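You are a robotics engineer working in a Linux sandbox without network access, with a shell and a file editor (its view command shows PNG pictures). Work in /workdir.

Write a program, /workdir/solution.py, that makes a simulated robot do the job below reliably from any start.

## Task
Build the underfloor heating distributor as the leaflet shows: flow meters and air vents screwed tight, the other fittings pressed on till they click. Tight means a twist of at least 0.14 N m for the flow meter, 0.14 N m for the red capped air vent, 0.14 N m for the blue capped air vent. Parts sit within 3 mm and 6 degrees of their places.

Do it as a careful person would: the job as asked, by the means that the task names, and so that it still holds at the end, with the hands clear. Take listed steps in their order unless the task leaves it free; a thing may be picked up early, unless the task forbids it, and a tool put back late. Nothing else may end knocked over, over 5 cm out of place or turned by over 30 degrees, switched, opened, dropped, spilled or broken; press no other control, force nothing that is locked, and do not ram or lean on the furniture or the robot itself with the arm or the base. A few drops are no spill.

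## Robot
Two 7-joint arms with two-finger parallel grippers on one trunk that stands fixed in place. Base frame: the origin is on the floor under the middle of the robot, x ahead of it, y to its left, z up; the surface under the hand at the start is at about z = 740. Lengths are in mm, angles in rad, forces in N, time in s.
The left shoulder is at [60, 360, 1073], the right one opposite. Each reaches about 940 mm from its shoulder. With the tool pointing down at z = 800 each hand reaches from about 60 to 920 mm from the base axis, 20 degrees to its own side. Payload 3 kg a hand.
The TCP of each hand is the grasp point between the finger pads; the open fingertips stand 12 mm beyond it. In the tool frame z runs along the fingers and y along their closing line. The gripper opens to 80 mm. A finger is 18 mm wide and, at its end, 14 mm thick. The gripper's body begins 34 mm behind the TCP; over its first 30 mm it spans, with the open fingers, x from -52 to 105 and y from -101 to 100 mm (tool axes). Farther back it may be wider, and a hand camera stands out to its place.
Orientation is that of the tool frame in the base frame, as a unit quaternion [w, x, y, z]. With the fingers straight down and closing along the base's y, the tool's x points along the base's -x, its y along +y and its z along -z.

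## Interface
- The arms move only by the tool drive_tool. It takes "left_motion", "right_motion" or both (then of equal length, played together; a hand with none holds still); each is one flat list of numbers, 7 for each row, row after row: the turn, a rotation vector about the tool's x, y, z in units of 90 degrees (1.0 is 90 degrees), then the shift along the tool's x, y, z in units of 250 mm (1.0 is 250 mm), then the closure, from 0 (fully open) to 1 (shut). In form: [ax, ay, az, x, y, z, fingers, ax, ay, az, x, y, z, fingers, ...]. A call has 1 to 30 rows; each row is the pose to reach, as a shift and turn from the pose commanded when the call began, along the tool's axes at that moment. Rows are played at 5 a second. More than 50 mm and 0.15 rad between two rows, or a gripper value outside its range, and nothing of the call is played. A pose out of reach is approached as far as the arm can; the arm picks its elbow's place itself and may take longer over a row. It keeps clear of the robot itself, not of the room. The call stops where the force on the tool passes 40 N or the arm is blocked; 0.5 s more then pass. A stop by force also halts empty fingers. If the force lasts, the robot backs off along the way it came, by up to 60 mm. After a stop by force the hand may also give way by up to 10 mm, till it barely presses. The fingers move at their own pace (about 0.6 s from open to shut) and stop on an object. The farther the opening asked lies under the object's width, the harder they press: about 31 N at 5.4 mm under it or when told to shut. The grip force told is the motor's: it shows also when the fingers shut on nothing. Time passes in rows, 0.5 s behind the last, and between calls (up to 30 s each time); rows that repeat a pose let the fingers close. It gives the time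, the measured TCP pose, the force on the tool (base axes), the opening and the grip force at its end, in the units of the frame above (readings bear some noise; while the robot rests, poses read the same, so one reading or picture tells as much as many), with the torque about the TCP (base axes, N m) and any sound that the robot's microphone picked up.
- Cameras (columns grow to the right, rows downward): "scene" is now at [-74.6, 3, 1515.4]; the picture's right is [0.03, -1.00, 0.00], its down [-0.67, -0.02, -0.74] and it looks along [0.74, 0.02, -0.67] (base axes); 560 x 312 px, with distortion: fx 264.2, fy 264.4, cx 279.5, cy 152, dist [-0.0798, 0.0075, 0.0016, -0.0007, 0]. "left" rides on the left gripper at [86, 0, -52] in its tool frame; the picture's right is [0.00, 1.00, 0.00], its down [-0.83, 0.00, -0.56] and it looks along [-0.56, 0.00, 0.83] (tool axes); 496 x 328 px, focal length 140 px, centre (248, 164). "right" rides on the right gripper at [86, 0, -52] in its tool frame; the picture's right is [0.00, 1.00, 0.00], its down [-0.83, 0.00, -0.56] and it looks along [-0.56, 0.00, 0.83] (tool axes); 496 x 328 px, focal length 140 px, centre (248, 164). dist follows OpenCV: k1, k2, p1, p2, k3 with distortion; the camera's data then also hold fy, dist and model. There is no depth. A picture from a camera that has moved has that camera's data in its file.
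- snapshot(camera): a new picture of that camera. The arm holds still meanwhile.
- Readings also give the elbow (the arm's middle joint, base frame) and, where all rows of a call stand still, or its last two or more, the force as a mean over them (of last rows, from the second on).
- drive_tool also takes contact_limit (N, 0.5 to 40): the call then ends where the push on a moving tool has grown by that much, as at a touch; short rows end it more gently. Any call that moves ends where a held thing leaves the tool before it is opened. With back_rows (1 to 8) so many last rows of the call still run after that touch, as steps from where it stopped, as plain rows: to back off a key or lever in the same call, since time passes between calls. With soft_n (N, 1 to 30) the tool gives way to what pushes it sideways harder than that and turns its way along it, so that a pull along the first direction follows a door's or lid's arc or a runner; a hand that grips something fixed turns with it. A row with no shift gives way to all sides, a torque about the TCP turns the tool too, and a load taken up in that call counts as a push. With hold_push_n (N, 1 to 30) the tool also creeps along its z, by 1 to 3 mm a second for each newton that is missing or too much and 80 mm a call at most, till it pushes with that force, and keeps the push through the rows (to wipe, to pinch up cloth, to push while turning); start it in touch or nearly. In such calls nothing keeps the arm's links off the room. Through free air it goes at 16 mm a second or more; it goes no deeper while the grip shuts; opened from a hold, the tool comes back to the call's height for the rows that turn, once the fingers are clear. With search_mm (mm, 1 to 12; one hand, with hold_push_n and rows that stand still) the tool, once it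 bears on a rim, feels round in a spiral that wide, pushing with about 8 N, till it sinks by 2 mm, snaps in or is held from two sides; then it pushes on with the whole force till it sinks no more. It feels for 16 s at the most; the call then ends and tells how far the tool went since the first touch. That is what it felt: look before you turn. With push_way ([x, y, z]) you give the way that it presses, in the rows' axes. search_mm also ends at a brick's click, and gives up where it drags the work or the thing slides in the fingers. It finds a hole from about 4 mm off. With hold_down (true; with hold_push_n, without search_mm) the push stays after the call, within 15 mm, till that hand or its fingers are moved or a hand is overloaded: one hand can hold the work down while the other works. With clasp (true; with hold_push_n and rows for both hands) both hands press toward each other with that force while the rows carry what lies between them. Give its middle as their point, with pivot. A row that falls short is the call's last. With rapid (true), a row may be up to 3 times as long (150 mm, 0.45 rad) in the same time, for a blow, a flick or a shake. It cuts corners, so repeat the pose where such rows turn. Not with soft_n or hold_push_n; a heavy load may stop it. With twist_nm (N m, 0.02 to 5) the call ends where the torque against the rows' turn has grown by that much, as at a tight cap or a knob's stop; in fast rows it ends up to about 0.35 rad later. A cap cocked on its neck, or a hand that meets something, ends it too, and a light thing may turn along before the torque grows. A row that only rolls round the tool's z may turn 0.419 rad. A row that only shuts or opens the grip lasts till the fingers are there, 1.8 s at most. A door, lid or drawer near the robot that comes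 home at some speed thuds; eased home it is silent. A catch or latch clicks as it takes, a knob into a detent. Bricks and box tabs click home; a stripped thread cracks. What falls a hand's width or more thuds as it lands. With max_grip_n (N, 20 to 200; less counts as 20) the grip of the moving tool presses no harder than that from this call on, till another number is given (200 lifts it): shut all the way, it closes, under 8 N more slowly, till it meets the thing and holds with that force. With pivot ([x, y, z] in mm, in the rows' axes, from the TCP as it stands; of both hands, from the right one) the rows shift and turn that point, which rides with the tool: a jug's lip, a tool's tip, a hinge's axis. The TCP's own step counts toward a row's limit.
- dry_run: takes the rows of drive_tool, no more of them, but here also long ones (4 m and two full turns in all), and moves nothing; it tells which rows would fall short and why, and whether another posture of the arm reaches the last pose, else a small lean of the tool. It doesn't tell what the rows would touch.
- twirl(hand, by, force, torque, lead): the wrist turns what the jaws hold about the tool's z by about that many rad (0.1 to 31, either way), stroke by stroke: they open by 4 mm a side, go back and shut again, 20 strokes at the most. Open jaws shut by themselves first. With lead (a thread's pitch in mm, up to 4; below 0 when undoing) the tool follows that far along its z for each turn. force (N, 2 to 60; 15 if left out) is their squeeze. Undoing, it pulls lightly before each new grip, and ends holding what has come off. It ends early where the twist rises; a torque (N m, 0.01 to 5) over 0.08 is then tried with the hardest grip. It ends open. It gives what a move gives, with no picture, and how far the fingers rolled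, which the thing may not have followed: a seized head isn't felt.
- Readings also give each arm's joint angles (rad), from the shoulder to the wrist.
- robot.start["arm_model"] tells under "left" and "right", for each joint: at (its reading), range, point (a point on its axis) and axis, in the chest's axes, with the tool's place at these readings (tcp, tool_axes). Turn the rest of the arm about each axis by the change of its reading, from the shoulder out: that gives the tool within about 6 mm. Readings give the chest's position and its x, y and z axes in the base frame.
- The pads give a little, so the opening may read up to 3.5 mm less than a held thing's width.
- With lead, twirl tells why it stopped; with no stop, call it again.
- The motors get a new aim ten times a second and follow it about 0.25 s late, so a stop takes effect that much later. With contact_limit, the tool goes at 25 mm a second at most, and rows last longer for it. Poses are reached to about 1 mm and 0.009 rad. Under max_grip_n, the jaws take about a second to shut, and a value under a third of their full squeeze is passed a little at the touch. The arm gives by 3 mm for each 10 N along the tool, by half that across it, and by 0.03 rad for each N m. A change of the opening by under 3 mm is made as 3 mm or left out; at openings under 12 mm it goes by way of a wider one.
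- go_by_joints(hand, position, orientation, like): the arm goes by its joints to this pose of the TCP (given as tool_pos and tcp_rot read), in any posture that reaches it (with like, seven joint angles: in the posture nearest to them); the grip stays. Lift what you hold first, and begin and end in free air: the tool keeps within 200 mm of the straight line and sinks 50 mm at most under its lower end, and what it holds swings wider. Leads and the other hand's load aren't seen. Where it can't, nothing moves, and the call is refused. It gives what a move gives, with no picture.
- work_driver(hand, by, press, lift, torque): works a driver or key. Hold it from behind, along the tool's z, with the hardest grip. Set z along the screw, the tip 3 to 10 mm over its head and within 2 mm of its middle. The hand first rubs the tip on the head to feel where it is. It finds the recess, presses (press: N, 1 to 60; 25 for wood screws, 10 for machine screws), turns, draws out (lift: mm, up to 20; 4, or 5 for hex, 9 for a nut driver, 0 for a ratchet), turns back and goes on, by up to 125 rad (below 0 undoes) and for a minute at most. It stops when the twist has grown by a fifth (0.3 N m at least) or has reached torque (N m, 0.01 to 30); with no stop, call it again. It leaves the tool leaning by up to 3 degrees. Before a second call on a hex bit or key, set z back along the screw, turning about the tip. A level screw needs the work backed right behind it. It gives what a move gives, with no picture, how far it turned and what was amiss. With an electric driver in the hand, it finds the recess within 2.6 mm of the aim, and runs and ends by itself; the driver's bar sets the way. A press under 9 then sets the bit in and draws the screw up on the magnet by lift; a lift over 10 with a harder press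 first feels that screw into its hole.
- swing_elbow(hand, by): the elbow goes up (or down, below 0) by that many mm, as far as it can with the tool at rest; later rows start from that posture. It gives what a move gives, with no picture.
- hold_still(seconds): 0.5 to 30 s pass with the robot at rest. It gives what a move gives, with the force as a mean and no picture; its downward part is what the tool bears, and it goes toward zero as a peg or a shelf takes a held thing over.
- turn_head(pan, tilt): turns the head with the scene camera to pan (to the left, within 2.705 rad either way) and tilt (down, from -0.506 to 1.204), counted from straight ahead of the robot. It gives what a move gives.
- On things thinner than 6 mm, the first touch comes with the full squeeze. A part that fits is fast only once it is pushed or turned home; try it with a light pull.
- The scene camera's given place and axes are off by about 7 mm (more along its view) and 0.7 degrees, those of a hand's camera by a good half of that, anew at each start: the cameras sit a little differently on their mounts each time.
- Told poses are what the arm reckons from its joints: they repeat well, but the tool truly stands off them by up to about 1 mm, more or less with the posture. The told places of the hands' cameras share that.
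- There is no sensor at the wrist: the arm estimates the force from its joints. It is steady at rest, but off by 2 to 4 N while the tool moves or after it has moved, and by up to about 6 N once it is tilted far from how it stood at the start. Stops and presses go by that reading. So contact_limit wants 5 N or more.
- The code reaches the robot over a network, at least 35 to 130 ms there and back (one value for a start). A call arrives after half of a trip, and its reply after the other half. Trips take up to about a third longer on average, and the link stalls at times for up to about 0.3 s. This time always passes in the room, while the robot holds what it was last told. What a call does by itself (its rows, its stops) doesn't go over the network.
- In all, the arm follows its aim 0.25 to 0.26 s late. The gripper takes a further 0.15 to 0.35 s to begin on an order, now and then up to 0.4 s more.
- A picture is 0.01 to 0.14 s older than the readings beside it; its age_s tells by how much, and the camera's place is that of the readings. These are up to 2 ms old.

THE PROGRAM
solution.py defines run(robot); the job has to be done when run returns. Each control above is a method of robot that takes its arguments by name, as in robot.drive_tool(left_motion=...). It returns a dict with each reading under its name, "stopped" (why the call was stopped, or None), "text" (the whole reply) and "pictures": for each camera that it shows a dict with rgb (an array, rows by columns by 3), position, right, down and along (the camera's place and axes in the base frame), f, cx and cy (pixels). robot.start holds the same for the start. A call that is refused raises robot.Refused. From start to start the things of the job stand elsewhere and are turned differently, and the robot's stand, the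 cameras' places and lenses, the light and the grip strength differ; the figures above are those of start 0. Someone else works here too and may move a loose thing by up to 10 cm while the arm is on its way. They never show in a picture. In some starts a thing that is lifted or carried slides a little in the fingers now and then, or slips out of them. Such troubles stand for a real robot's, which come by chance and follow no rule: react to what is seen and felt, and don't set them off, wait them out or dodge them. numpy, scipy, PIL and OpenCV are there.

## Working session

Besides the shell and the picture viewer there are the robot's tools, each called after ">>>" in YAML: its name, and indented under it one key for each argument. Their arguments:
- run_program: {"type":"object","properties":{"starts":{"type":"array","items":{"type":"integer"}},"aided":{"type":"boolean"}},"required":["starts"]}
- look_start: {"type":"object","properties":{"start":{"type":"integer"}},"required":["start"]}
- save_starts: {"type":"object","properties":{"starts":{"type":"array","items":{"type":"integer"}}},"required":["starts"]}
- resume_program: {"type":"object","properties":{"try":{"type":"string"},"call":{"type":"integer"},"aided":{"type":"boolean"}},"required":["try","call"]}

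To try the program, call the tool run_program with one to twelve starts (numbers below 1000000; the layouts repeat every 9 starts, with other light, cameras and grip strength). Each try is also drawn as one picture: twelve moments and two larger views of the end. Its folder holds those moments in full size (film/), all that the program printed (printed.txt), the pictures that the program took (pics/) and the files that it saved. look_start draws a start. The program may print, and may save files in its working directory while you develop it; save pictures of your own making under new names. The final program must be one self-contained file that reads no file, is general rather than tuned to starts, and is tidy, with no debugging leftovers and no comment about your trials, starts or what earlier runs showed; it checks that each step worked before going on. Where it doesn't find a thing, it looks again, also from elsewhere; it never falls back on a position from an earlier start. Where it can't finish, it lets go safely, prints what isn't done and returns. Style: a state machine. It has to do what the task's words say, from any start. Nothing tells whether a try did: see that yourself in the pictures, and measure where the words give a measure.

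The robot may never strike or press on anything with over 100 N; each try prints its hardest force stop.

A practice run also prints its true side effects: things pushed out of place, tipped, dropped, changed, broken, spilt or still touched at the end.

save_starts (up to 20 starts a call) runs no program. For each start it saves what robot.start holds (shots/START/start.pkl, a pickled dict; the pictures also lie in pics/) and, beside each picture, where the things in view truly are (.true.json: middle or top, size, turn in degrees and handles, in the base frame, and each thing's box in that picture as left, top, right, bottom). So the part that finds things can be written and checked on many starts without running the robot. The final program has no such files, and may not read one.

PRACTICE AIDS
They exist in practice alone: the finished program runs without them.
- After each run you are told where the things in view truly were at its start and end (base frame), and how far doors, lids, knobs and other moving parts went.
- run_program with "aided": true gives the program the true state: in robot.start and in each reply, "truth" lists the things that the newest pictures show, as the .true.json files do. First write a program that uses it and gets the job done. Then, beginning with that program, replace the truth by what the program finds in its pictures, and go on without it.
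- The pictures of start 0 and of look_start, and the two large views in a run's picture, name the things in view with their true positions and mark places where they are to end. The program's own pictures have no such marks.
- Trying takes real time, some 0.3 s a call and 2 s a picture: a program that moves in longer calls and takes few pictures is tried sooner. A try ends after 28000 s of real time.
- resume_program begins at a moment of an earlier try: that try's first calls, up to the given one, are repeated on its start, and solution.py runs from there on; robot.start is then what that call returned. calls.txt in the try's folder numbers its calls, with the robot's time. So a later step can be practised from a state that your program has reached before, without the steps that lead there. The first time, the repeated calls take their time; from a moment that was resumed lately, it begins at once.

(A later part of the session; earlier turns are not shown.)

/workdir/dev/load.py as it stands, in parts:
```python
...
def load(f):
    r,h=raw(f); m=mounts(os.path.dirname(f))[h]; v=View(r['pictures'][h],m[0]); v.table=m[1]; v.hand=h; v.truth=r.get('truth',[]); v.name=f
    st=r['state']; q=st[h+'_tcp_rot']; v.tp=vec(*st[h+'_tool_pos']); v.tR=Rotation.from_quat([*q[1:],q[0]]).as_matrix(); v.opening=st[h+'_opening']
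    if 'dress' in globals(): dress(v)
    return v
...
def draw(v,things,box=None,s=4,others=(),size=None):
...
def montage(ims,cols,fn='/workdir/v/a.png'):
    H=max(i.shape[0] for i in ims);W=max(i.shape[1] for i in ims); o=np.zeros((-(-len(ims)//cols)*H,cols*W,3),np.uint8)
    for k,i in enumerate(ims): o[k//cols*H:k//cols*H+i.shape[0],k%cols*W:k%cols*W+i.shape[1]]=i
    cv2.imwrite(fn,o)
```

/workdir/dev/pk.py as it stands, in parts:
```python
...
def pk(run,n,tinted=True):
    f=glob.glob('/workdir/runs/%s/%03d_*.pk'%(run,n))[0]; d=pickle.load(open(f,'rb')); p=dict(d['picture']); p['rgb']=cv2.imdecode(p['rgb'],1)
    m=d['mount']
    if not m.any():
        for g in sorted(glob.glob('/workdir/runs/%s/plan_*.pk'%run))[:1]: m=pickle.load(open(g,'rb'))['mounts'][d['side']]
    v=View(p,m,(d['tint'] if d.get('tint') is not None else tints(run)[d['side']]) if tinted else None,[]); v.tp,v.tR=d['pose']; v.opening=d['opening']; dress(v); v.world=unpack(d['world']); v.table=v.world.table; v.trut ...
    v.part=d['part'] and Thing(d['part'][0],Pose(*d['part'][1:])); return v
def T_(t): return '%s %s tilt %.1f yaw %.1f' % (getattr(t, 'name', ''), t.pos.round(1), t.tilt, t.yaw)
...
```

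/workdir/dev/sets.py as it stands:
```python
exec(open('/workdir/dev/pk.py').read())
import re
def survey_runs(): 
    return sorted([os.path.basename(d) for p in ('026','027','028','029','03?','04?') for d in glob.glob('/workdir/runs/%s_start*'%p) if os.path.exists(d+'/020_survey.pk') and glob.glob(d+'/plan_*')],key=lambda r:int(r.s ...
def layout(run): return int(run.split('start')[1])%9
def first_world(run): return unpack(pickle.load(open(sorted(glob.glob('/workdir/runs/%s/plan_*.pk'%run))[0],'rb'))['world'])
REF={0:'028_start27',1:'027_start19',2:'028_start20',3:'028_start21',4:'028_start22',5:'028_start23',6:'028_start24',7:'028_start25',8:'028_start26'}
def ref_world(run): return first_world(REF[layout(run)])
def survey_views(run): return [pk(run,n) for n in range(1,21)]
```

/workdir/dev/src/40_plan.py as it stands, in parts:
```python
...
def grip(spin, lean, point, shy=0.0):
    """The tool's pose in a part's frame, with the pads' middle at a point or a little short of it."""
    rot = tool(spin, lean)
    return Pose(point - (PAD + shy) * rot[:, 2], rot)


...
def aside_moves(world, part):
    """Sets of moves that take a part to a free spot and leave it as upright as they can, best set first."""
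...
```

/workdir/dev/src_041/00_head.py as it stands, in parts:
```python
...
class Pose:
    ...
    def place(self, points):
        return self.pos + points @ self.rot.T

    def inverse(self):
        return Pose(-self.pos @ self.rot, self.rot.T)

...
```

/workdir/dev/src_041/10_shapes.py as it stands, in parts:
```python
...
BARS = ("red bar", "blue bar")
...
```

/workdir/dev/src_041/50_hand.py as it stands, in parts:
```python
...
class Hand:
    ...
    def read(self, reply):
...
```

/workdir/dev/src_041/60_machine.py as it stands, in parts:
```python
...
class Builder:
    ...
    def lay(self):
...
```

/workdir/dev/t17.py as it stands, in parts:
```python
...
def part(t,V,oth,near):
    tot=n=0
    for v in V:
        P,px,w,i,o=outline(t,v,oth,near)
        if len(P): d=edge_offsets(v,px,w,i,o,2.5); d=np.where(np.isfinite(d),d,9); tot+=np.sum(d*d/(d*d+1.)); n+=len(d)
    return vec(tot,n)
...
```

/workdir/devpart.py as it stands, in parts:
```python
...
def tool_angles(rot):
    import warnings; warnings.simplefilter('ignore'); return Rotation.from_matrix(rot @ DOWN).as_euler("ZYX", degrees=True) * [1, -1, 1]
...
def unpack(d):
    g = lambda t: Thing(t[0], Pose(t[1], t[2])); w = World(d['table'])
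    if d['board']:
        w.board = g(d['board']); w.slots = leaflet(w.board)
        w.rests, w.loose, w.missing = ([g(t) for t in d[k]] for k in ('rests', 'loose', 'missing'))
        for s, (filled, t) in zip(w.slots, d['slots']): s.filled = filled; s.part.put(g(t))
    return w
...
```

```bash
cd /workdir/dev; cp -r src src_041; for s in 66 69 71 70; do echo == $s; grep -E "MOVE|TROUBLE|DROP" /workdir/runs/041_start$s/log.txt | sed -E 's/ +/ /g; s/ joints.*//; s/\[ /[/g' | cut -c1-190 | awk 'NR<=22'; done
```

```text
== 66
 99.6 c44 PLAN MOVE left red vent [821.4 215.5 739.5] tilt 0.0 yaw -13.0 pick [821.6 215.8 774. ][-118. 5. -0.] place [582.4 165.7 774. ][-60. 5. -0.] ASIDE score 6.3
 119.8 c55 PLAN MOVE left flow meter [779.2 284. 739.5] tilt 0.0 yaw -156.8 pick [779.2 284. 781. ][-6.8 -0. 0. ] place [582.5 255.5 781. ][0. -0. 0.] ASIDE score 9.9
 141.8 c67 PLAN MOVE right actuator [832.3 -206.1 739.5] tilt 0.0 yaw 166.5 pick [831.5 -206.6 774.9][31.5 15. 0. ] place [581.7 -135. 774.9][30. 15. 0.] ASIDE score 9.4
 161.8 c78 PLAN MOVE right actuator [823. -140. 739.5] tilt 0.0 yaw 140.7 pick [822.1 -140.1 774.9][5.7 15. -0. ] place [581.6 -44.5 774.9][0. 15. 0.] ASIDE score 9.4
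 180.6 c89 PLAN MOVE right blue bar [929.6 -189.9 765.5] tilt 0.0 yaw 0.0 pick [926.9 -164.8 781.2][-79.5 -12.2 41.1] place [709.5 99.5 798.9][-90. -16. 0.] slot score -8.6
 210.7 c105 CARRY DROP at row 2 of 21
 210.7 c105 CARRY TROUBLE
 225.2 c114 PLAN MOVE right blue bar [891.7 -211.8 759.6] tilt 90.0 yaw -93.9 pick [843.7 -184.4 762.7][-4. 30. 0.1] place [505.6 -74.7 807.3][-15. -60. -0.] ASIDE score 7.0
 248.5 c123 CARRY TROUBLE
 270.2 c133 PLAN MOVE left blue bar [519.9 -96. 759.7] tilt 90.0 yaw 91.2 pick [506.4 -72.3 763.3][1.2 -0. 0.1] place [478.8 -67.5 763. ][-15. -0. 0.] ASIDE score 14.7
 308.8 c156 PLAN MOVE right blue bar [484.9 -94.3 759.7] tilt 90.0 yaw 74.8 pick [534.6 -82.9 763.2][-15.2 -0. 0.1] place [534.9 -82.5 763. ][-15. -0. 0.] ASIDE score 14.9
 344.3 c178 PLAN MOVE right blue bar [485.7 -93.6 759.6] tilt 90.0 yaw 74.6 pick [535.5 -82.4 763.1][-15.4 -0. 0. ] place [534.9 -82.5 763. ][-15. -0. 0.] ASIDE score 14.9
 381.5 c200 PLAN MOVE right blue bar [484.9 -93.9 759.7] tilt 90.0 yaw 75.2 pick [534.5 -82.2 763.2][-14.8 -0. 0.1] place [534.9 -82.5 763. ][-15. -0. 0.] ASIDE score 14.9
 417.3 c222 PLAN MOVE right blue bar [484.8 -95.2 759.6] tilt 90.0 yaw 74.9 pick [534.5 -83.7 763.1][-15.1 -0. 0. ] place [534.9 -82.5 763. ][-15. -0. 0.] ASIDE score 14.9
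 452.7 c244 PLAN MOVE right blue bar [487.1 -94.3 759.8] tilt 90.0 yaw 74.9 pick [536.8 -82.9 763.3][-15.1 -0. 0.2] place [534.9 -82.5 763. ][-15. -0. 0.] ASIDE score 14.9
 490.2 c266 PLAN MOVE right blue bar [485.4 -93.3 759.8] tilt 90.0 yaw 74.9 pick [535.1 -81.9 763.3][-15.1 -0. 0.2] place [534.9 -82.5 763. ][-15. -0. 0.] ASIDE score 14.9
 526.3 c288 PLAN MOVE right blue bar [486.1 -93.4 759.6] tilt 90.0 yaw 74.7 pick [535.9 -82.2 763.2][-15.3 -0. 0.1] place [534.9 -82.5 763. ][-15. -0. 0.] ASIDE score 14.9
 561.9 c310 PLAN MOVE right blue bar [486.9 -94.1 759.7] tilt 90.0 yaw 74.8 pick [536.6 -82.7 763.3][-15.2 -0. 0.1] place [534.9 -82.5 763. ][-15. -0. 0.] ASIDE score 14.9
 597.1 c332 PLAN MOVE right blue bar [486. -94.3 759.6] tilt 90.0 yaw 75.0 pick [535.7 -82.7 763.2][-15. -0. 0.1] place [534.9 -82.5 763. ][-15. -0. 0.] ASIDE score 14.9
 632.7 c354 PLAN MOVE right blue bar [486.4 -94.5 759.8] tilt 90.0 yaw 75.1 pick [536.1 -82.8 763.3][-14.9 -0. 0.2] place [534.9 -82.5 763. ][-15. -0. 0.] ASIDE score 14.9
== 69
 73.6 c43 PLAN MOVE right actuator [850.7 -265.2 739.9] tilt 0.0 yaw -157.6 pick [849.8 -266. 775.2][37.4 20. -0. ] place [582.3 -205.4 775.2][30. 20. 0.] ASIDE score 9.2
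 122.4 c54 PLAN MOVE right blue bar [930.9 -290.3 765.9] tilt 0.0 yaw 0.4 pick [928. -265.2 781.5][-81.5 -13.8 31. ] place [710.3 -0.8 799.3][-90. -16. 0.] slot score -3.1
 147.8 c67 CARRY DROP at row 5 of 21
 147.8 c67 CARRY TROUBLE
 162.4 c76 PLAN MOVE right blue bar [856.7 -320. 760.6] tilt 90.0 yaw 90.2 pick [841.6 -296.1 764.3][0.1 10. 0.6] place [477.8 -167.3 763.4][-15. 10. -0.] ASIDE score 14.3
 205.7 c99 PLAN MOVE right blue bar [856.6 -319.6 760.4] tilt 90.0 yaw 89.9 pick [841.7 -295.6 764.1][-0.2 10. 0.4] place [477.8 -167.3 763.4][-15. 10. -0.] ASIDE score 14.3
 250.0 c121 PLAN MOVE right blue bar [485.8 -193.6 760.2] tilt 90.0 yaw -105.5 pick [535.6 -182.5 763.6][-15.5 -0. -0.2] place [535.7 -182.8 763.4][-15. -0. 0.] ASIDE score 14.9
 285.5 c143 PLAN MOVE right blue bar [486.3 -193.6 760.4] tilt 90.0 yaw -105.0 pick [536. -182.1 763.8][-15. -0. -0.4] place [535.7 -182.8 763.4][-15. -0. 0.] ASIDE score 14.9
 322.2 c165 PLAN MOVE right blue bar [487.1 -194.4 760.2] tilt 90.0 yaw -105.1 pick [536.8 -183. 763.6][-15.1 -0. -0.2] place [535.7 -182.8 763.4][-15. -0. 0.] ASIDE score 14.9
 358.7 c187 PLAN MOVE right blue bar [486.6 -194.8 760.1] tilt 90.0 yaw -104.3 pick [536.2 -182.7 763.5][-14.3 -0. -0.1] place [535.7 -182.8 763.4][-15. -0. 0.] ASIDE score 14.9
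 395.3 c209 PLAN MOVE right blue bar [488.2 -194.8 760.5] tilt 90.0 yaw -105.3 pick [537.9 -183.5 763.8][-15.3 -0. -0.4] place [535.7 -182.8 763.4][-15. -0. 0.] ASIDE score 14.9
 431.4 c231 PLAN MOVE right blue bar [488. -193.7 760.5] tilt 90.0 yaw -105.0 pick [537.7 -182.2 763.8][-15. -0. -0.5] place [535.7 -182.8 763.4][-15. -0. 0.] ASIDE score 14.9
 466.6 c254 PLAN MOVE right blue bar [488.9 -194.3 760.3] tilt 90.0 yaw -105.2 pick [538.6 -182.9 763.7][-15.2 -0. -0.3] place [535.7 -182.8 763.4][-15. -0. 0.] ASIDE score 14.9
 503.3 c276 PLAN MOVE right blue bar [487.8 -195.4 760.4] tilt 90.0 yaw -104.9 pick [537.4 -183.7 763.7][-14.9 -0. -0.4] place [535.7 -182.8 763.4][-15. -0. 0.] ASIDE score 14.9
 539.3 c298 PLAN MOVE right blue bar [487. -194.7 760.4] tilt 90.0 yaw -105.1 pick [536.7 -183.2 763.7][-15.1 -0. -0.3] place [535.7 -182.8 763.4][-15. -0. 0.] ASIDE score 14.9
 574.9 c320 PLAN MOVE right blue bar [487. -193.7 760.3] tilt 90.0 yaw -105.2 pick [536.7 -182.3 763.7][-15.2 -0. -0.3] place [535.7 -182.8 763.4][-15. -0. 0.] ASIDE score 14.9
 611.1 c342 PLAN MOVE right blue bar [488.5 -194.4 760.3] tilt 90.0 yaw -105.3 pick [538.3 -183.1 763.6][-15.3 -0. -0.3] place [535.7 -182.8 763.4][-15. -0. 0.] ASIDE score 14.9
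 647.2 c364 PLAN MOVE right blue bar [486.2 -194. 760.3] tilt 90.0 yaw -105.0 pick [535.8 -182.4 763.7][-15. -0. -0.3] place [535.7 -182.8 763.4][-15. -0. 0.] ASIDE score 14.9
== 71
 76.3 c43 PLAN MOVE right actuator [787.4 -182.5 739.9] tilt 0.0 yaw -178.6 pick [787.4 -182.5 780.4][61.4 -0. 0. ] place [583.3 -144.6 780.4][60. -0. 0.] ASIDE score 9.7
 121.5 c55 PLAN MOVE left flow meter [819.2 160.9 739.9] tilt 0.0 yaw 131.7 pick [818.6 161.5 781.3][-48.3 15. 0. ] place [582.7 126. 781.3][-45. 15. 0.] ASIDE score 9.4
 135.3 c64 PLAN MOVE left flow meter [819.2 160.8 739.9] tilt 0.0 yaw 131.7 pick [818.6 161.5 781.3][-48.3 15. 0. ] place [582.7 126. 781.3][-45. 15. 0.] ASIDE score 9.4
 159.9 c76 PLAN MOVE right actuator [815.2 -254.7 739.9] tilt 0.0 yaw -171.4 pick [814.9 -254.9 775.4][23.6 5. 0. ] place [583. -234.7 775.4][30. 5. 0.] ASIDE score 9.7
 178.4 c87 PLAN MOVE right blue bar [929.9 -289.9 765.9] tilt 0.0 yaw 0.1 pick [927.1 -264.7 781.5][-81.8 -13.8 31. ] place [710.3 -0.6 799.2][-90. -16. 0.] slot score -3.0
 206.3 c100 CARRY DROP at row 11 of 22
 206.3 c100 CARRY TROUBLE
 222.0 c109 PLAN MOVE right blue bar [799.7 -237.5 807.3] tilt 82.5 yaw -79.9 pick [755.1 -209.2 825. ][-21.7 25.1 23.2] place [506.2 -174.7 808.1][-15. -55. -0.] ASIDE score 6.9
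 252.3 c119 LAY TROUBLE
 256.6 c120 RECOVER TROUBLE
 393.4 c155 PLAN MOVE right blue thermometer [706.7 -326.7 756.5] tilt 90.0 yaw -108.0 pick [696. -323.2 760. ][57. -0. 0.] place [503.3 -264.6 760. ][60. -0. 0.] ASIDE score 19.8
 402.7 c160 PICK TROUBLE
 412.4 c168 PLAN MOVE right blue thermometer [706.6 -326.6 756.5] tilt 90.0 yaw -107.9 pick [695.7 -323.1 760. ][86.5 -0.5 -3.8] place [503.5 -263.7 759.9][75. -15. -0.] ASIDE score 19.3
 432.5 c179 PLAN MOVE right blue thermometer [706.4 -326.4 756.5] tilt 90.0 yaw -108.3 pick [695.5 -322.9 760. ][86.2 -0.5 -3.8] place [503.5 -263.7 759.9][75. -15. -0.] ASIDE score 19.3
 465.9 c197 PLAN MOVE right blue thermometer [514.1 -268.6 756.5] tilt 90.0 yaw -103.4 pick [492.1 -263.4 764.2][-13.4 25. -0. ] place [503.3 -270.6 764.7][-90. -57. 0.] ASIDE score 8.3
== 70
 73.1 c43 PLAN MOVE right actuator [831. -167.3 739.5] tilt 0.0 yaw -152.0 pick [830.6 -168.4 779.8][73. 20. -0.] place [582.6 -146.2 779.8][60. 20. 0.] ASIDE score 8.1
 117.7 c55 PLAN MOVE left red vent [725.6 189. 739.5] tilt 0.0 yaw -105.9 pick [725.6 189. 770. ][14.1 -0. 0. ] place [582.9 124.8 770. ][15. -0. 0.] ASIDE score 9.9
 139.7 c67 PLAN MOVE right actuator [843.9 -259.3 739.5] tilt 0.0 yaw -173.8 pick [843.1 -259.6 774.9][21.2 15. 0. ] place [582.5 -265.4 774.9][15. 15. 0.] ASIDE score 9.4
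 158.9 c78 PLAN MOVE right blue bar [929.6 -290.6 765.5] tilt 0.0 yaw 0.2 pick [926.8 -265.5 781.1][-82.1 -14.1 28.9] place [710. -1. 798.9][-89.9 -16. 0. ] slot score -2.9
 182.9 c91 CARRY DROP at row 2 of 21
 182.9 c91 CARRY TROUBLE
 197.4 c112 PLAN MOVE right blue bar [877.4 -318.8 759.7] tilt 90.0 yaw 82.2 pick [835. -288.8 763.1][-7.8 5. -0.1] place [468.8 -114.6 763. ][0. 5. -0.] ASIDE score 17.3
 217.0 c136 PLAN MOVE right blue bar [877.5 -319. 759.7] tilt 90.0 yaw -97.6 pick [833.3 -288.8 763.1][-7.7 15. 0.1] place [503.8 -54.4 806.1][15. -71. -0.] ASIDE score 1.0
 223.4 c141 PLAN MOVE right blue bar [878.5 -319. 759.6] tilt 90.0 yaw 82.3 pick [836.1 -289. 763.1][-7.7 5. -0.1] place [499.7 -115. 803.6][165. -85. 0.] ASIDE score 5.9
 262.9 c162 PLAN MOVE right blue bar [504.7 -93.3 757.5] tilt 0.0 yaw 165.1 pick [498.4 -116.8 775. ][75.1 -10. -0. ] place [710. -0.6 797. ][-89.9 -10. 0. ] slot score 4.6
 309.3 c180 PLAN MOVE left flow meter [838.3 266.7 739.5] tilt 0.0 yaw 160.2 pick [837.7 266.7 781. ][-4.8 10. -0. ] place [582.1 214.8 781. ][0. 10. 0.] ASIDE score 9.6
 327.9 c191 PLAN MOVE left red bar [929. 236.1 765.5] tilt 0.0 yaw 0.1 pick [926.2 260.9 781.1][78. -18.5 -34. ] place [806. 1.4 826.8][90.1 -22. 0. ] slot score -6.7
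 352.3 c204 CARRY DROP at row 5 of 19
 352.3 c204 CARRY TROUBLE
 366.4 c219 PLAN MOVE left red bar [835.3 263. 759.6] tilt 90.0 yaw 61.7 pick [802.8 307.7 762.6][-28.3 30. -0.1] place [506. 94.6 807.3][-15. -60. -0.] ASIDE score 5.4
 387.4 c228 CARRY TROUBLE
 398.4 c239 PLAN MOVE left red bar [806. 270.1 759.6] tilt 90.0 yaw -110.7 pick [767.9 310.1 762.7][-20.7 30. 0.1] place [506. 94.6 807.3][-15. -60. -0.] ASIDE score 7.0
 417.5 c252 PLAN MOVE left red bar [806.1 270. 759.7] tilt 90.0 yaw -110.6 pick [768. 310. 762.8][-20.7 30. 0.1] place [506. 94.6 807.3][-15. -60. -0.] ASIDE score 7.0
 434.5 c261 CARRY TROUBLE
 445.8 c270 PLAN MOVE left red bar [808.5 277.8 759.2] tilt 19.1 yaw -43.7 pick [836. 284.9 807.8][-43.7 10.9 -0.1] place [501.4 95.8 808.4][-15. 30. -0.] ASIDE score 7.4
 472.2 c279 CARRY TROUBLE
 483.0 c288 PLAN MOVE left flow meter [764.4 365.8 753.9] tilt 97.0 yaw -61.2 pick [738.6 352.1 755.2][-63. -0.1 0.2] place [582.9 424. 755.2][-60. -15. -0.] ASIDE score 16.2
```

```bash
cd /workdir/dev; awk '/ c1(5[0-9]|6[0-9]|7[0-8]) PLAN/' /workdir/runs/041_start66/log.txt | grep -E "dry_run|drive" | sed -E 's/ +/ /g; s/\(1 is at the shoulder\)//g' | cut -c1-220 | head -16;  awk '/ c1[0-4][0-9] PLAN/' /workdir/runs/041_start69/log.txt | grep -E "dry_run|drive" | sed -E 's/ +/ /g; s/\(1 is at the shoulder\)//g' | cut -c1-220 | head -12; cat > t60.py <<'E'
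exec(open('sets.py').read())
def P_(p): return '%s%s' % (p.pos.round(0), tool_angles(p.rot).round(0))
run,call=sys.argv[1],int(sys.argv[2])
f=[f for f in sorted(glob.glob('/workdir/runs/%s/plan_*.pk'%run)) if int(f[-7:-3])<=call][-1]; print(f)
w=unpack(pickle.load(open(f,'rb'))['world']); part=[p for p in w.loose if p.name==sys.argv[3]][0]; print(T_(part), part.rot[:,2])
k=0
for ms in aside_moves(w,part):
    if ms:
        k+=1; print('set',len(ms))
        for m in sorted(ms,key=lambda m:-m.score)[:int(sys.argv[4])]: print('  ',m.side,'%.1f'%m.score,P_(m.pick),P_(m.place),'tilt %d'%(m.place@m.grip.inverse()).tilt)
        if k>=int(sys.argv[5]): break
E
python3 t60.py 041_start66 178 "blue bar" 4 12
```

```text
 308.8 c153 PLAN dry_run right hand would fall short: row 2, 3, 4, 5, 6, 7 (row 2: joint 2, 7 at its end ; short by 7.0 mm and 1.065 rad; another posture of the arm reaches the last pose)
 308.8 c154 PLAN dry_run right hand would fall short: row 2, 3, 4, 5, 6, 7 (row 2: joint 2, 7 at its end ; short by 7.0 mm and 1.065 rad; another posture of the arm reaches the last pose)
 308.8 c155 PLAN dry_run right hand would fall short: row 2, 3, 4, 5, 6, 7 (row 2: joint 2, 7 at its end ; short by 7.0 mm and 1.065 rad; another posture of the arm reaches the last pose)
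 308.8 c156 PLAN dry_run every row is in reach
 344.3 c175 PLAN dry_run right hand would fall short: row 2, 3, 4, 5, 6, 7 (row 2: joint 2, 7 at its end ; short by 6.0 mm and 1.082 rad; another posture of the arm reaches the last pose)
 344.3 c176 PLAN dry_run right hand would fall short: row 2, 3, 4, 5, 6, 7 (row 2: joint 2, 7 at its end ; short by 5.0 mm and 1.065 rad; another posture of the arm reaches the last pose)
 344.3 c177 PLAN dry_run right hand would fall short: row 2, 3, 4, 5, 6, 7 (row 2: joint 2, 7 at its end ; short by 5.0 mm and 1.065 rad; another posture of the arm reaches the last pose)
 344.3 c178 PLAN dry_run every row is in reach
 250.0 c118 PLAN dry_run right hand would fall short: row 2, 3, 4, 5, 6, 7 (row 2: joint 7 at its end ; short by 12.0 mm and 0.873 rad; another posture of the arm reaches the last pose)
 250.0 c119 PLAN dry_run right hand would fall short: row 2, 3, 4, 5, 6, 7 (row 2: joint 7 at its end ; short by 12.0 mm and 0.873 rad; another posture of the arm reaches the last pose)
 250.0 c120 PLAN dry_run right hand would fall short: row 2, 3, 4, 5, 6, 7 (row 2: joint 2, 7 at its end ; short by 9.0 mm and 0.855 rad; another posture of the arm reaches the last pose)
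 250.0 c121 PLAN dry_run every row is in reach
 285.5 c140 PLAN dry_run right hand would fall short: row 2, 3, 4, 5, 6, 7 (row 2: joint 7 at its end ; short by 12.0 mm and 0.873 rad; another posture of the arm reaches the last pose)
 285.5 c141 PLAN dry_run right hand would fall short: row 2, 3, 4, 5, 6, 7 (row 2: joint 7 at its end ; short by 12.0 mm and 0.873 rad; another posture of the arm reaches the last pose)
 285.5 c142 PLAN dry_run right hand would fall short: row 2, 3, 4, 5, 6, 7 (row 2: joint 2, 7 at its end ; short by 10.0 mm and 0.855 rad; another posture of the arm reaches the last pose)
 285.5 c143 PLAN dry_run every row is in reach
/workdir/runs/041_start66/plan_0174.pk
blue bar [485.7 -93.6 759.6] tilt 90.0 yaw 74.6 [ 0.96 -0.27 -0.  ]
set 3
   right 4.9 [535. -82. 763.][165.   0.  -0.] [499. -73. 803.][165. -90.   0.] tilt 0
   right 4.8 [536. -83. 763.][165.   5.  -0.] [499. -73. 804.][165. -85.   0.] tilt 0
   right 3.1 [537. -83. 763.][165.  10.  -0.] [499. -73. 804.][165. -80.   0.] tilt 0
set 3
   right 4.9 [535. -82. 763.][165.   0.  -0.] [499.  47. 803.][165. -90.   0.] tilt 0
   right 4.8 [536. -83. 763.][165.   5.  -0.] [499.  47. 804.][165. -85.   0.] tilt 0
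   right 3.1 [537. -83. 763.][165.  10.  -0.] [499.  47. 804.][165. -80.   0.] tilt 0
set 3
   right 4.7 [535. -82. 763.][165.   0.  -0.] [499. 107. 803.][165. -90.   0.] tilt 0
   right 4.6 [536. -83. 763.][165.   5.  -0.] [499. 107. 804.][165. -85.   0.] tilt 0
   right 2.9 [537. -83. 763.][165.  10.  -0.] [499. 107. 804.][165. -80.   0.] tilt 0
set 3
   right 4.1 [535. -82. 763.][165.   0.  -0.] [499. 197. 803.][165. -90.   0.] tilt 0
   right 3.9 [536. -83. 763.][165.   5.  -0.] [499. 197. 804.][165. -85.   0.] tilt 0
   right 2.2 [537. -83. 763.][165.  10.  -0.] [499. 197. 804.][165. -80.   0.] tilt 0
set 3
   right 4.9 [535. -82. 763.][165.   0.  -0.] [502. -74. 803.][165. -86.  -0.] tilt 3
   right 4.8 [536. -83. 763.][165.   5.  -0.] [502. -74. 804.][165. -81.   0.] tilt 3
   right 3.1 [537. -83. 763.][165.  10.  -0.] [502. -74. 805.][165. -76.   0.] tilt 3
set 3
   right 4.9 [535. -82. 763.][165.   0.  -0.] [502.  46. 803.][165. -86.  -0.] tilt 3
   right 4.8 [536. -83. 763.][165.   5.  -0.] [502.  46. 804.][165. -81.   0.] tilt 3
   right 3.1 [537. -83. 763.][165.  10.  -0.] [502.  46. 805.][165. -76.   0.] tilt 3
set 3
   right 4.7 [535. -82. 763.][165.   0.  -0.] [502. 106. 803.][165. -86.  -0.] tilt 3
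   right 4.6 [536. -83. 763.][165.   5.  -0.] [502. 106. 804.][165. -81.   0.] tilt 3
   right 2.9 [537. -83. 763.][165.  10.  -0.] [502. 106. 805.][165. -76.   0.] tilt 3
set 3
   right 4.1 [535. -82. 763.][165.   0.  -0.] [502. 196. 803.][165. -86.  -0.] tilt 3
   right 3.9 [536. -83. 763.][165.   5.  -0.] [502. 196. 804.][165. -81.   0.] tilt 3
   right 2.2 [537. -83. 763.][165.  10.  -0.] [502. 196. 805.][165. -76.   0.] tilt 3
set 3
   right 4.9 [535. -82. 763.][165.   0.  -0.] [504. -74. 804.][165. -82.   0.] tilt 7
   right 4.8 [536. -83. 763.][165.   5.  -0.] [504. -74. 805.][165. -77.   0.] tilt 7
   right 3.1 [537. -83. 763.][165.  10.  -0.] [504. -74. 806.][165. -72.   0.] tilt 7
set 3
   right 4.9 [535. -82. 763.][165.   0.  -0.] [504.  46. 804.][165. -82.   0.] tilt 7
   right 4.7 [536. -83. 763.][165.   5.  -0.] [504.  46. 805.][165. -77.   0.] tilt 7
   right 3.1 [537. -83. 763.][165.  10.  -0.] [504.  46. 806.][165. -72.   0.] tilt 7
set 3
   right 4.7 [535. -82. 763.][165.   0.  -0.] [504. 106. 804.][165. -82.   0.] tilt 7
   right 4.5 [536. -83. 763.][165.   5.  -0.] [504. 106. 805.][165. -77.   0.] tilt 7
   right 2.9 [537. -83. 763.][165.  10.  -0.] [504. 106. 806.][165. -72.   0.] tilt 7
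set 3
   right 4.1 [535. -82. 763.][165.   0.  -0.] [504. 196. 804.][165. -82.   0.] tilt 7
   right 3.9 [536. -83. 763.][165.   5.  -0.] [504. 196. 805.][165. -77.   0.] tilt 7
   right 2.2 [537. -83. 763.][165.  10.  -0.] [504. 196. 806.][165. -72.   0.] tilt 7
```

```bash
cd /workdir/dev; cat > t61.py <<'E'
import glob,re,sys
for f in sorted(sum((glob.glob('/workdir/runs/%s_start*/log.txt'%p) for p in sys.argv[1:]),[])):
    cur=None
    for l in open(f):
        l=re.sub(r' +',' ',l).replace('[ ','[').replace(' ]',']')
        if ' MOVE ' in l:
            if cur and 'o' in cur: print(f[18:25],cur['m'],'o',cur['o'],cur.get('hold',''),cur.get('r','ok'),cur.get('fit',''))
            m=re.search(r'MOVE (\w)\w+ (\w+) bar \[([\d.]+).*tilt ([\d.]+).*pick \[.*?\]\[(.*?)\] place \[.*?\]\[(.*?)\] ASIDE',l)
            cur=m and {'m':'%s %-4s x%.0f tilt %3.0f pick %s place %s'%(m[1],m[2],float(m[3]),float(m[4]),[round(float(x)) for x in m[5].split()],[round(float(x)) for x in m[6].split()][:2])}
        elif cur is not None:
            if 'max_grip_n' in l and 'PICK' in l: cur['o']=re.search(r' o ([\d.]+)',l)[1]
            if 'PICK hold' in l: cur['hold']=re.search(r'hold (\[.*?\])',l)[1]
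            if 'left the tool' in l: cur['r']='SLIP %s %s/%s'%(l.split()[2],re.search(r'in row (\d+)',l)[1],re.search(r'drive \w (\d+)',l)[1])
            if 'TROUBLE' in l and 'r' not in cur: cur['r']='TROUBLE '+l.split()[2]
            if ' LAY look' in l: m=re.search(r'tilt (\d+)',l); cur['fit']='true tilt '+(m[1] if m else '?')
E
python3 t61.py 038 039 041 | awk '!seen[$1 $3 $6 $8 $9 $12 $13]++' | cut -c1-170
```

```text
start51 r blue x875 tilt  90 pick [-9, 10, 0] place [-15, -76] o 68.6 [-42.1 -24. 10.] ok true tilt 4
start56 r blue x852 tilt  90 pick [-1, 10, 0] place [15, 10] o 69.6 [-10.7 -24. 5.8] ok 
start56 l blue x498 tilt  90 pick [-166, 0, 0] place [-165, -90] o 68.4 [-40.2 24. 3.3] ok true tilt 5
start56 l red  x843 tilt  90 pick [-8, 5, 0] place [15, 5] o 59.0 [-9.7 -24. 3.8] ok 
start56 r red  x530 tilt  90 pick [15, 30, 0] place [15, -60] o 59.3 [-36.9 -24. 25.3] ok true tilt 3
start56 r red  x508 tilt   0 pick [15, 0, 0] place [15, 0] o 59.3 [0.1 -24. 44.1] ok true tilt 0
start56 l red  x509 tilt   0 pick [15, 0, 0] place [0, 0] o 59.3 [-0.3 -24. 43.7] TROUBLE CARRY 
start56 l red  x509 tilt   0 pick [15, -30, 0] place [0, -30] o 59.0 [-21.8 -24. 41.9] ok true tilt 0
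start56 l red  x504 tilt   0 pick [0, -30, 0] place [0, -30] o 59.0 [-21.5 -24. 42.] ok true tilt 1
start58 r blue x825 tilt  90 pick [-10, 5, 2] place [165, 5] o 68.4 [-8.8 -24. 4.4] ok 
start58 r blue x519 tilt  90 pick [-15, 30, 0] place [-15, -60] o 69.5 [-37.6 24. 25.3] TROUBLE LAY true tilt 179
start59 r blue x845 tilt  90 pick [-9, 0, 0] place [-15, 0] o 68.5 [-9.2 -24. 2.7] ok 
start59 r blue x518 tilt  90 pick [-15, 25, 0] place [0, -65] o 68.6 [-38.7 -24. 22.1] ok true tilt 2
start60 r blue x882 tilt  90 pick [-2, 25, 0] place [-15, -65] o 68.7 [-39.7 -24. 22.2] SLIP CARRY 8/23 
start60 r blue x867 tilt   0 pick [12, 15, 0] place [0, 15] o 68.7 [11.2 -24. 44.7] ok true tilt 0
start60 l red  x931 tilt   0 pick [0, 35, 0] place [-15, 35] o 59.0 [25.7 -24. 40.4] TROUBLE CARRY 
start60 l red  x495 tilt   0 pick [-14, 0, 0] place [-15, 0] o 59.2 [0.6 -24. 44.7] ok true tilt 0
start60 l red  x497 tilt   0 pick [-16, 0, 0] place [-15, 0] o 59.2 [-0. -24. 44.8] ok true tilt 0
start60 r red  x495 tilt   0 pick [-16, 0, 0] place [0, 0] o 59.2 [1.5 -24. 44.2] ok true tilt 0
start60 r red  x503 tilt   0 pick [0, 0, 0] place [0, 0] o 59.2 [-0.3 -24. 44.3] ok true tilt 0
start60 l red  x502 tilt   0 pick [0, -30, 0] place [0, -30] o 59.0 [-21.9 -24. 42.3] ok true tilt 0
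start63 r blue x854 tilt 134 pick [-13, 24, 0] place [0, -20] o 69.6 [11.1 -24. 8.1] ok 
start63 r blue x491 tilt  90 pick [-2, 0, 0] place [15, 0] o 68.5 [-8.7 -24. 3.7] ok 
start63 l blue x500 tilt  90 pick [-165, 0, 0] place [-165, -90] o 69.6 [-41.4 24. 4.2] TROUBLE LAY true tilt 180
start65 r blue x822 tilt  51 pick [2, 2, 20] place [0, -45] o 68.5 [-32.1 -24. 35.4] ok true tilt 18
start65 l red  x857 tilt   7 pick [23, 13, -2] place [-15, 20] o 59.1 [16.2 -24. 44.9] ok true tilt 2
start66 r blue x892 tilt  90 pick [-4, 30, 0] place [-15, -60] o 68.6 [-39.6 -24. 25.1] SLIP CARRY 23/23 
start66 l blue x520 tilt  90 pick [1, 0, 0] place [-15, 0] o 69.6 [-10.4 -24. 3.3] ok 
start66 r blue x485 tilt  90 pick [-15, 0, 0] place [-15, 0] o 68.4 [42.2 -24. 2.8] ok 
start67 l blue x724 tilt  47 pick [0, 2, 0] place [0, -45] o 68.4 [-32.2 -24. 37.] ok true tilt 4
start67 l red  x894 tilt   3 pick [-16, 34, 3] place [-15, 35] o 59.1 [25.5 -24. 40.8] ok true tilt 1
start68 r blue x881 tilt  90 pick [-6, 15, 0] place [-15, -71] o 68.4 [-42.9 -24. 15.4] ok true tilt 7
start68 l red  x790 tilt  83 pick [38, -7, -2] place [15, 0] o 59.0 [-42. -24. 4.1] ok 
start68 l red  x519 tilt  90 pick [15, 25, 0] place [15, -65] o 59.3 [-41. -24. 21.7] ok true tilt 17
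start69 r blue x857 tilt  90 pick [0, 10, 0] place [-15, 10] o 69.5 [-11.7 -24. 5.7] ok 
start69 r blue x486 tilt  90 pick [-16, 0, 0] place [-15, 0] o 68.5 [41.8 -24. 3.1] ok 
start69 r blue x486 tilt  90 pick [-15, 0, 0] place [-15, 0] o 68.5 [41.6 -24. 3.6] ok 
start69 r blue x487 tilt  90 pick [-14, 0, 0] place [-15, 0] o 68.5 [42.6 -24. 3.] ok 
start70 r blue x878 tilt  90 pick [-8, 5, 0] place [165, -85] o 68.4 [-43.5 -24. 6.9] ok true tilt 11
start70 l red  x835 tilt  90 pick [-28, 30, 0] place [-15, -60] o 59.3 [-39.8 -24. 25.8] SLIP CARRY 4/21 
start70 l red  x806 tilt  90 pick [-21, 30, 0] place [-15, -60] o 59.3 [-39.7 -24. 25.4] SLIP CARRY 4/21 
start70 l red  x808 tilt  19 pick [-44, 11, 0] place [-15, 30] o 59.3 [22.9 -24. 42.1] SLIP CARRY 3/22 
start70 l red  x827 tilt   0 pick [-42, 0, 0] place [-15, 0] o 59.3 [0.2 -24. 49.7] SLIP CARRY 5/22 
start70 l red  x810 tilt  90 pick [-44, 0, 0] place [-15, 0] o 69.5 [10.9 -24. 2.7] ok 
start70 r red  x509 tilt  90 pick [-15, 0, 0] place [165, -90] o 59.3 [-43.1 -24. 4.2] ok true tilt 10
start71 r blue x800 tilt  82 pick [-22, 25, 23] place [-15, -55] o 68.5 [-37.5 -24. 29.5] SLIP RECOVER 15/17 true tilt 14
start72 r blue x884 tilt  90 pick [-3, 10, 0] place [0, -76] o 68.6 [-42.3 -24. 11.3] ok true tilt 1
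start72 l red  x841 tilt  90 pick [-13, 0, 0] place [-15, 0] o 59.2 [-42.1 -24. 4.4] ok 
start72 l red  x509 tilt  90 pick [-15, 30, 0] place [-15, -60] o 59.4 [-39.3 -24. 26.5] ok true tilt 19
start73 r blue x870 tilt  90 pick [-7, 25, 0] place [-15, -65] o 68.8 [-41. -24. 22.7] SLIP RECOVER 6/18 true tilt 7
start73 l blue x561 tilt  90 pick [10, 0, 0] place [-165, -90] o 68.5 [-42.5 -24. 3.9] ok true tilt 15
start73 l red  x894 tilt  90 pick [3, 5, 0] place [0, 5] o 59.2 [-42.5 -24. 7.7] ok 
start73 l red  x514 tilt  90 pick [0, 30, 0] place [-15, -60] o 59.2 [-38.6 -24. 26.7] SLIP CARRY 11/18 
start73 r red  x449 tilt  90 pick [11, 0, 0] place [165, -90] o 59.2 [-43.7 -24. 3.3] ok true tilt 17
```

```bash
cd /workdir/dev; for s in 71 73; do grep -B14 "LAY      TROUBLE" /workdir/runs/041_start$s/log.txt | head -16 | sed -E 's/ +/ /g' | cut -c1-170; done; ls /workdir/runs/041_start71/*lay.pk /workdir/runs/041_start73/*lay.pk | head -4; cat > t62.py <<'E'
exec(open('sets.py').read())
ims=[]
for run in ('041_start71','041_start73'):
    for f in sorted(glob.glob('/workdir/runs/%s/*lay.pk'%run))[:3]:
        v=pk(run,int(os.path.basename(f)[:3]))
        if v.part.name in BARS: ims.append(draw(v,[v.part],np.int32([0,0,495,327]),s=1.8)); break
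montage(ims,2)
E
python3 t62.py
```

```text
 247.8 c117 PICK -> CARRY cpu 0.7
 252.3 c118 CARRY drive r 19 [ 505.9 -175.3 865.9] [-14.2 -54.8 0.5] o 67.3 F [0.2, -0.5, -4.3] Tz 0.12 
 252.3 c118 CARRY -> LAY cpu 0.0
 252.3 c119 LAY look 44 blue banded ma [498.0, -174.0] z782.0 tilt 14 yaw -112.0
 252.3 c119 LAY fit blue bar [ 527.2 -205.6 833.3] tilt 50.0 yaw -15.1 moved [-3. 0.7 -0.2] n 323 share 0.12 1
 252.3 c119 LAY fit blue bar [ 519.8 -204.4 829.5] tilt 40.5 yaw -16.9 moved [-3.5 0.1 2.4] n 339 share 0.15 1
 252.3 c119 LAY fit blue bar [ 510.7 -201.6 820. ] tilt 22.2 yaw -16.8 moved [-4.7 0.7 -2.2] n 392 share 0.15 1
 252.3 c119 LAY fit blue bar [ 503.6 -199.4 819.1] tilt 10.2 yaw -16.2 moved [-3.1 0.6 -0.1] n 323 share 0.15 1
 252.3 c119 LAY fit blue bar [ 492.5 -196.2 815.4] tilt 2.7 yaw -16.5 moved [-5. 1.5 -2.8] n 345 share 0.22 1
 252.3 c119 LAY fit blue bar [ 486.1 -194.4 816.2] tilt 13.4 yaw -15.6 moved [-2.3 0.8 -2.9] n 418 share 0.22 1
 252.3 c119 LAY fit blue bar [ 483.1 -193.9 816.7] tilt 18.5 yaw -14.5 moved [ 3.6 -0.9 -5.2] n 428 share 0.20 1
 252.3 c119 LAY fit blue bar [ 474.5 -191.5 821. ] tilt 34.4 yaw -14.8 moved [ 3. -0.6 -5.6] n 479 share 0.15 1
 252.3 c119 LAY fit blue bar [ 465.5 -189. 830.3] tilt 47.1 yaw -14.8 moved [ 0.9 0.1 -2.6] n 511 share 0.08 1
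 252.3 c119 LAY fit blue bar [ 486.8 -194.4 815.8] tilt 12.2 yaw -16.3 moved [ 0.7 -0. -0.4] n 412 share 0.22 1
 252.3 c119 LAY TROUBLE
 212.6 c108 PICK -> CARRY cpu 1.0
 217.8 c109 CARRY drive r 23 [ 505.9 -176.6 864.3] [-15.4 -65.2 -0.5] o 67.5 F [2.6, -1.5, -4.9] Tz -0.18 
 217.8 c109 CARRY -> LAY cpu 0.1
 217.8 c110 LAY look 42 blue banded ma [499.0, -174.0] z781.0 tilt 7 yaw -97.0
 217.8 c110 LAY fit blue bar [ 525.1 -206.6 828.6] tilt 45.3 yaw -14.4 moved [-3.8 1.1 -3.9] n 386 share 0.09 1
 217.8 c110 LAY fit blue bar [ 518.9 -205.2 818.9] tilt 34.8 yaw -14.9 moved [-3.3 0.7 -7.3] n 421 share 0.12 1
 217.8 c110 LAY fit blue bar [ 513. -203.5 815. ] tilt 24.3 yaw -14.6 moved [-1.2 0.3 -6.5] n 400 share 0.14 1
 217.8 c110 LAY fit blue bar [ 506.6 -201.7 813.4] tilt 13.0 yaw -13.5 moved [ 1.1 -0.2 -5.2] n 389 share 0.15 1
 217.8 c110 LAY fit blue bar [ 497.1 -199.4 816.9] tilt 3.0 yaw -13.4 moved [ 0.7 -0.3 -0.8] n 319 share 0.15 1
 217.8 c110 LAY fit blue bar [ 487.4 -197. 821.2] tilt 11.8 yaw -13.4 moved [ 0.1 -0.4 2.5] n 343 share 0.22 1
 217.8 c110 LAY fit blue bar [ 479.4 -194.6 822.6] tilt 23.5 yaw -15.0 moved [ 0.8 -0.2 0.9] n 381 share 0.14 1
 217.8 c110 LAY fit blue bar [ 473.1 -193.1 823. ] tilt 33.9 yaw -14.7 moved [ 2.4 -0.8 -3.5] n 426 share 0.15 1
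 217.8 c110 LAY fit blue bar [ 466.6 -192. 831.4] tilt 50.5 yaw -13.8 moved [ 2.6 -1.6 -1.4] n 463 share 0.14 1
 217.8 c110 LAY fit blue bar [ 488.8 -197.6 820.8] tilt 10.1 yaw -12.8 moved [ 1.5 -0.5 -0.4] n 345 share 0.25 1
 217.8 c110 LAY TROUBLE
/workdir/runs/041_start71/023_lay.pk
/workdir/runs/041_start71/030_lay.pk
/workdir/runs/041_start71/033_lay.pk
/workdir/runs/041_start71/044_lay.pk
```

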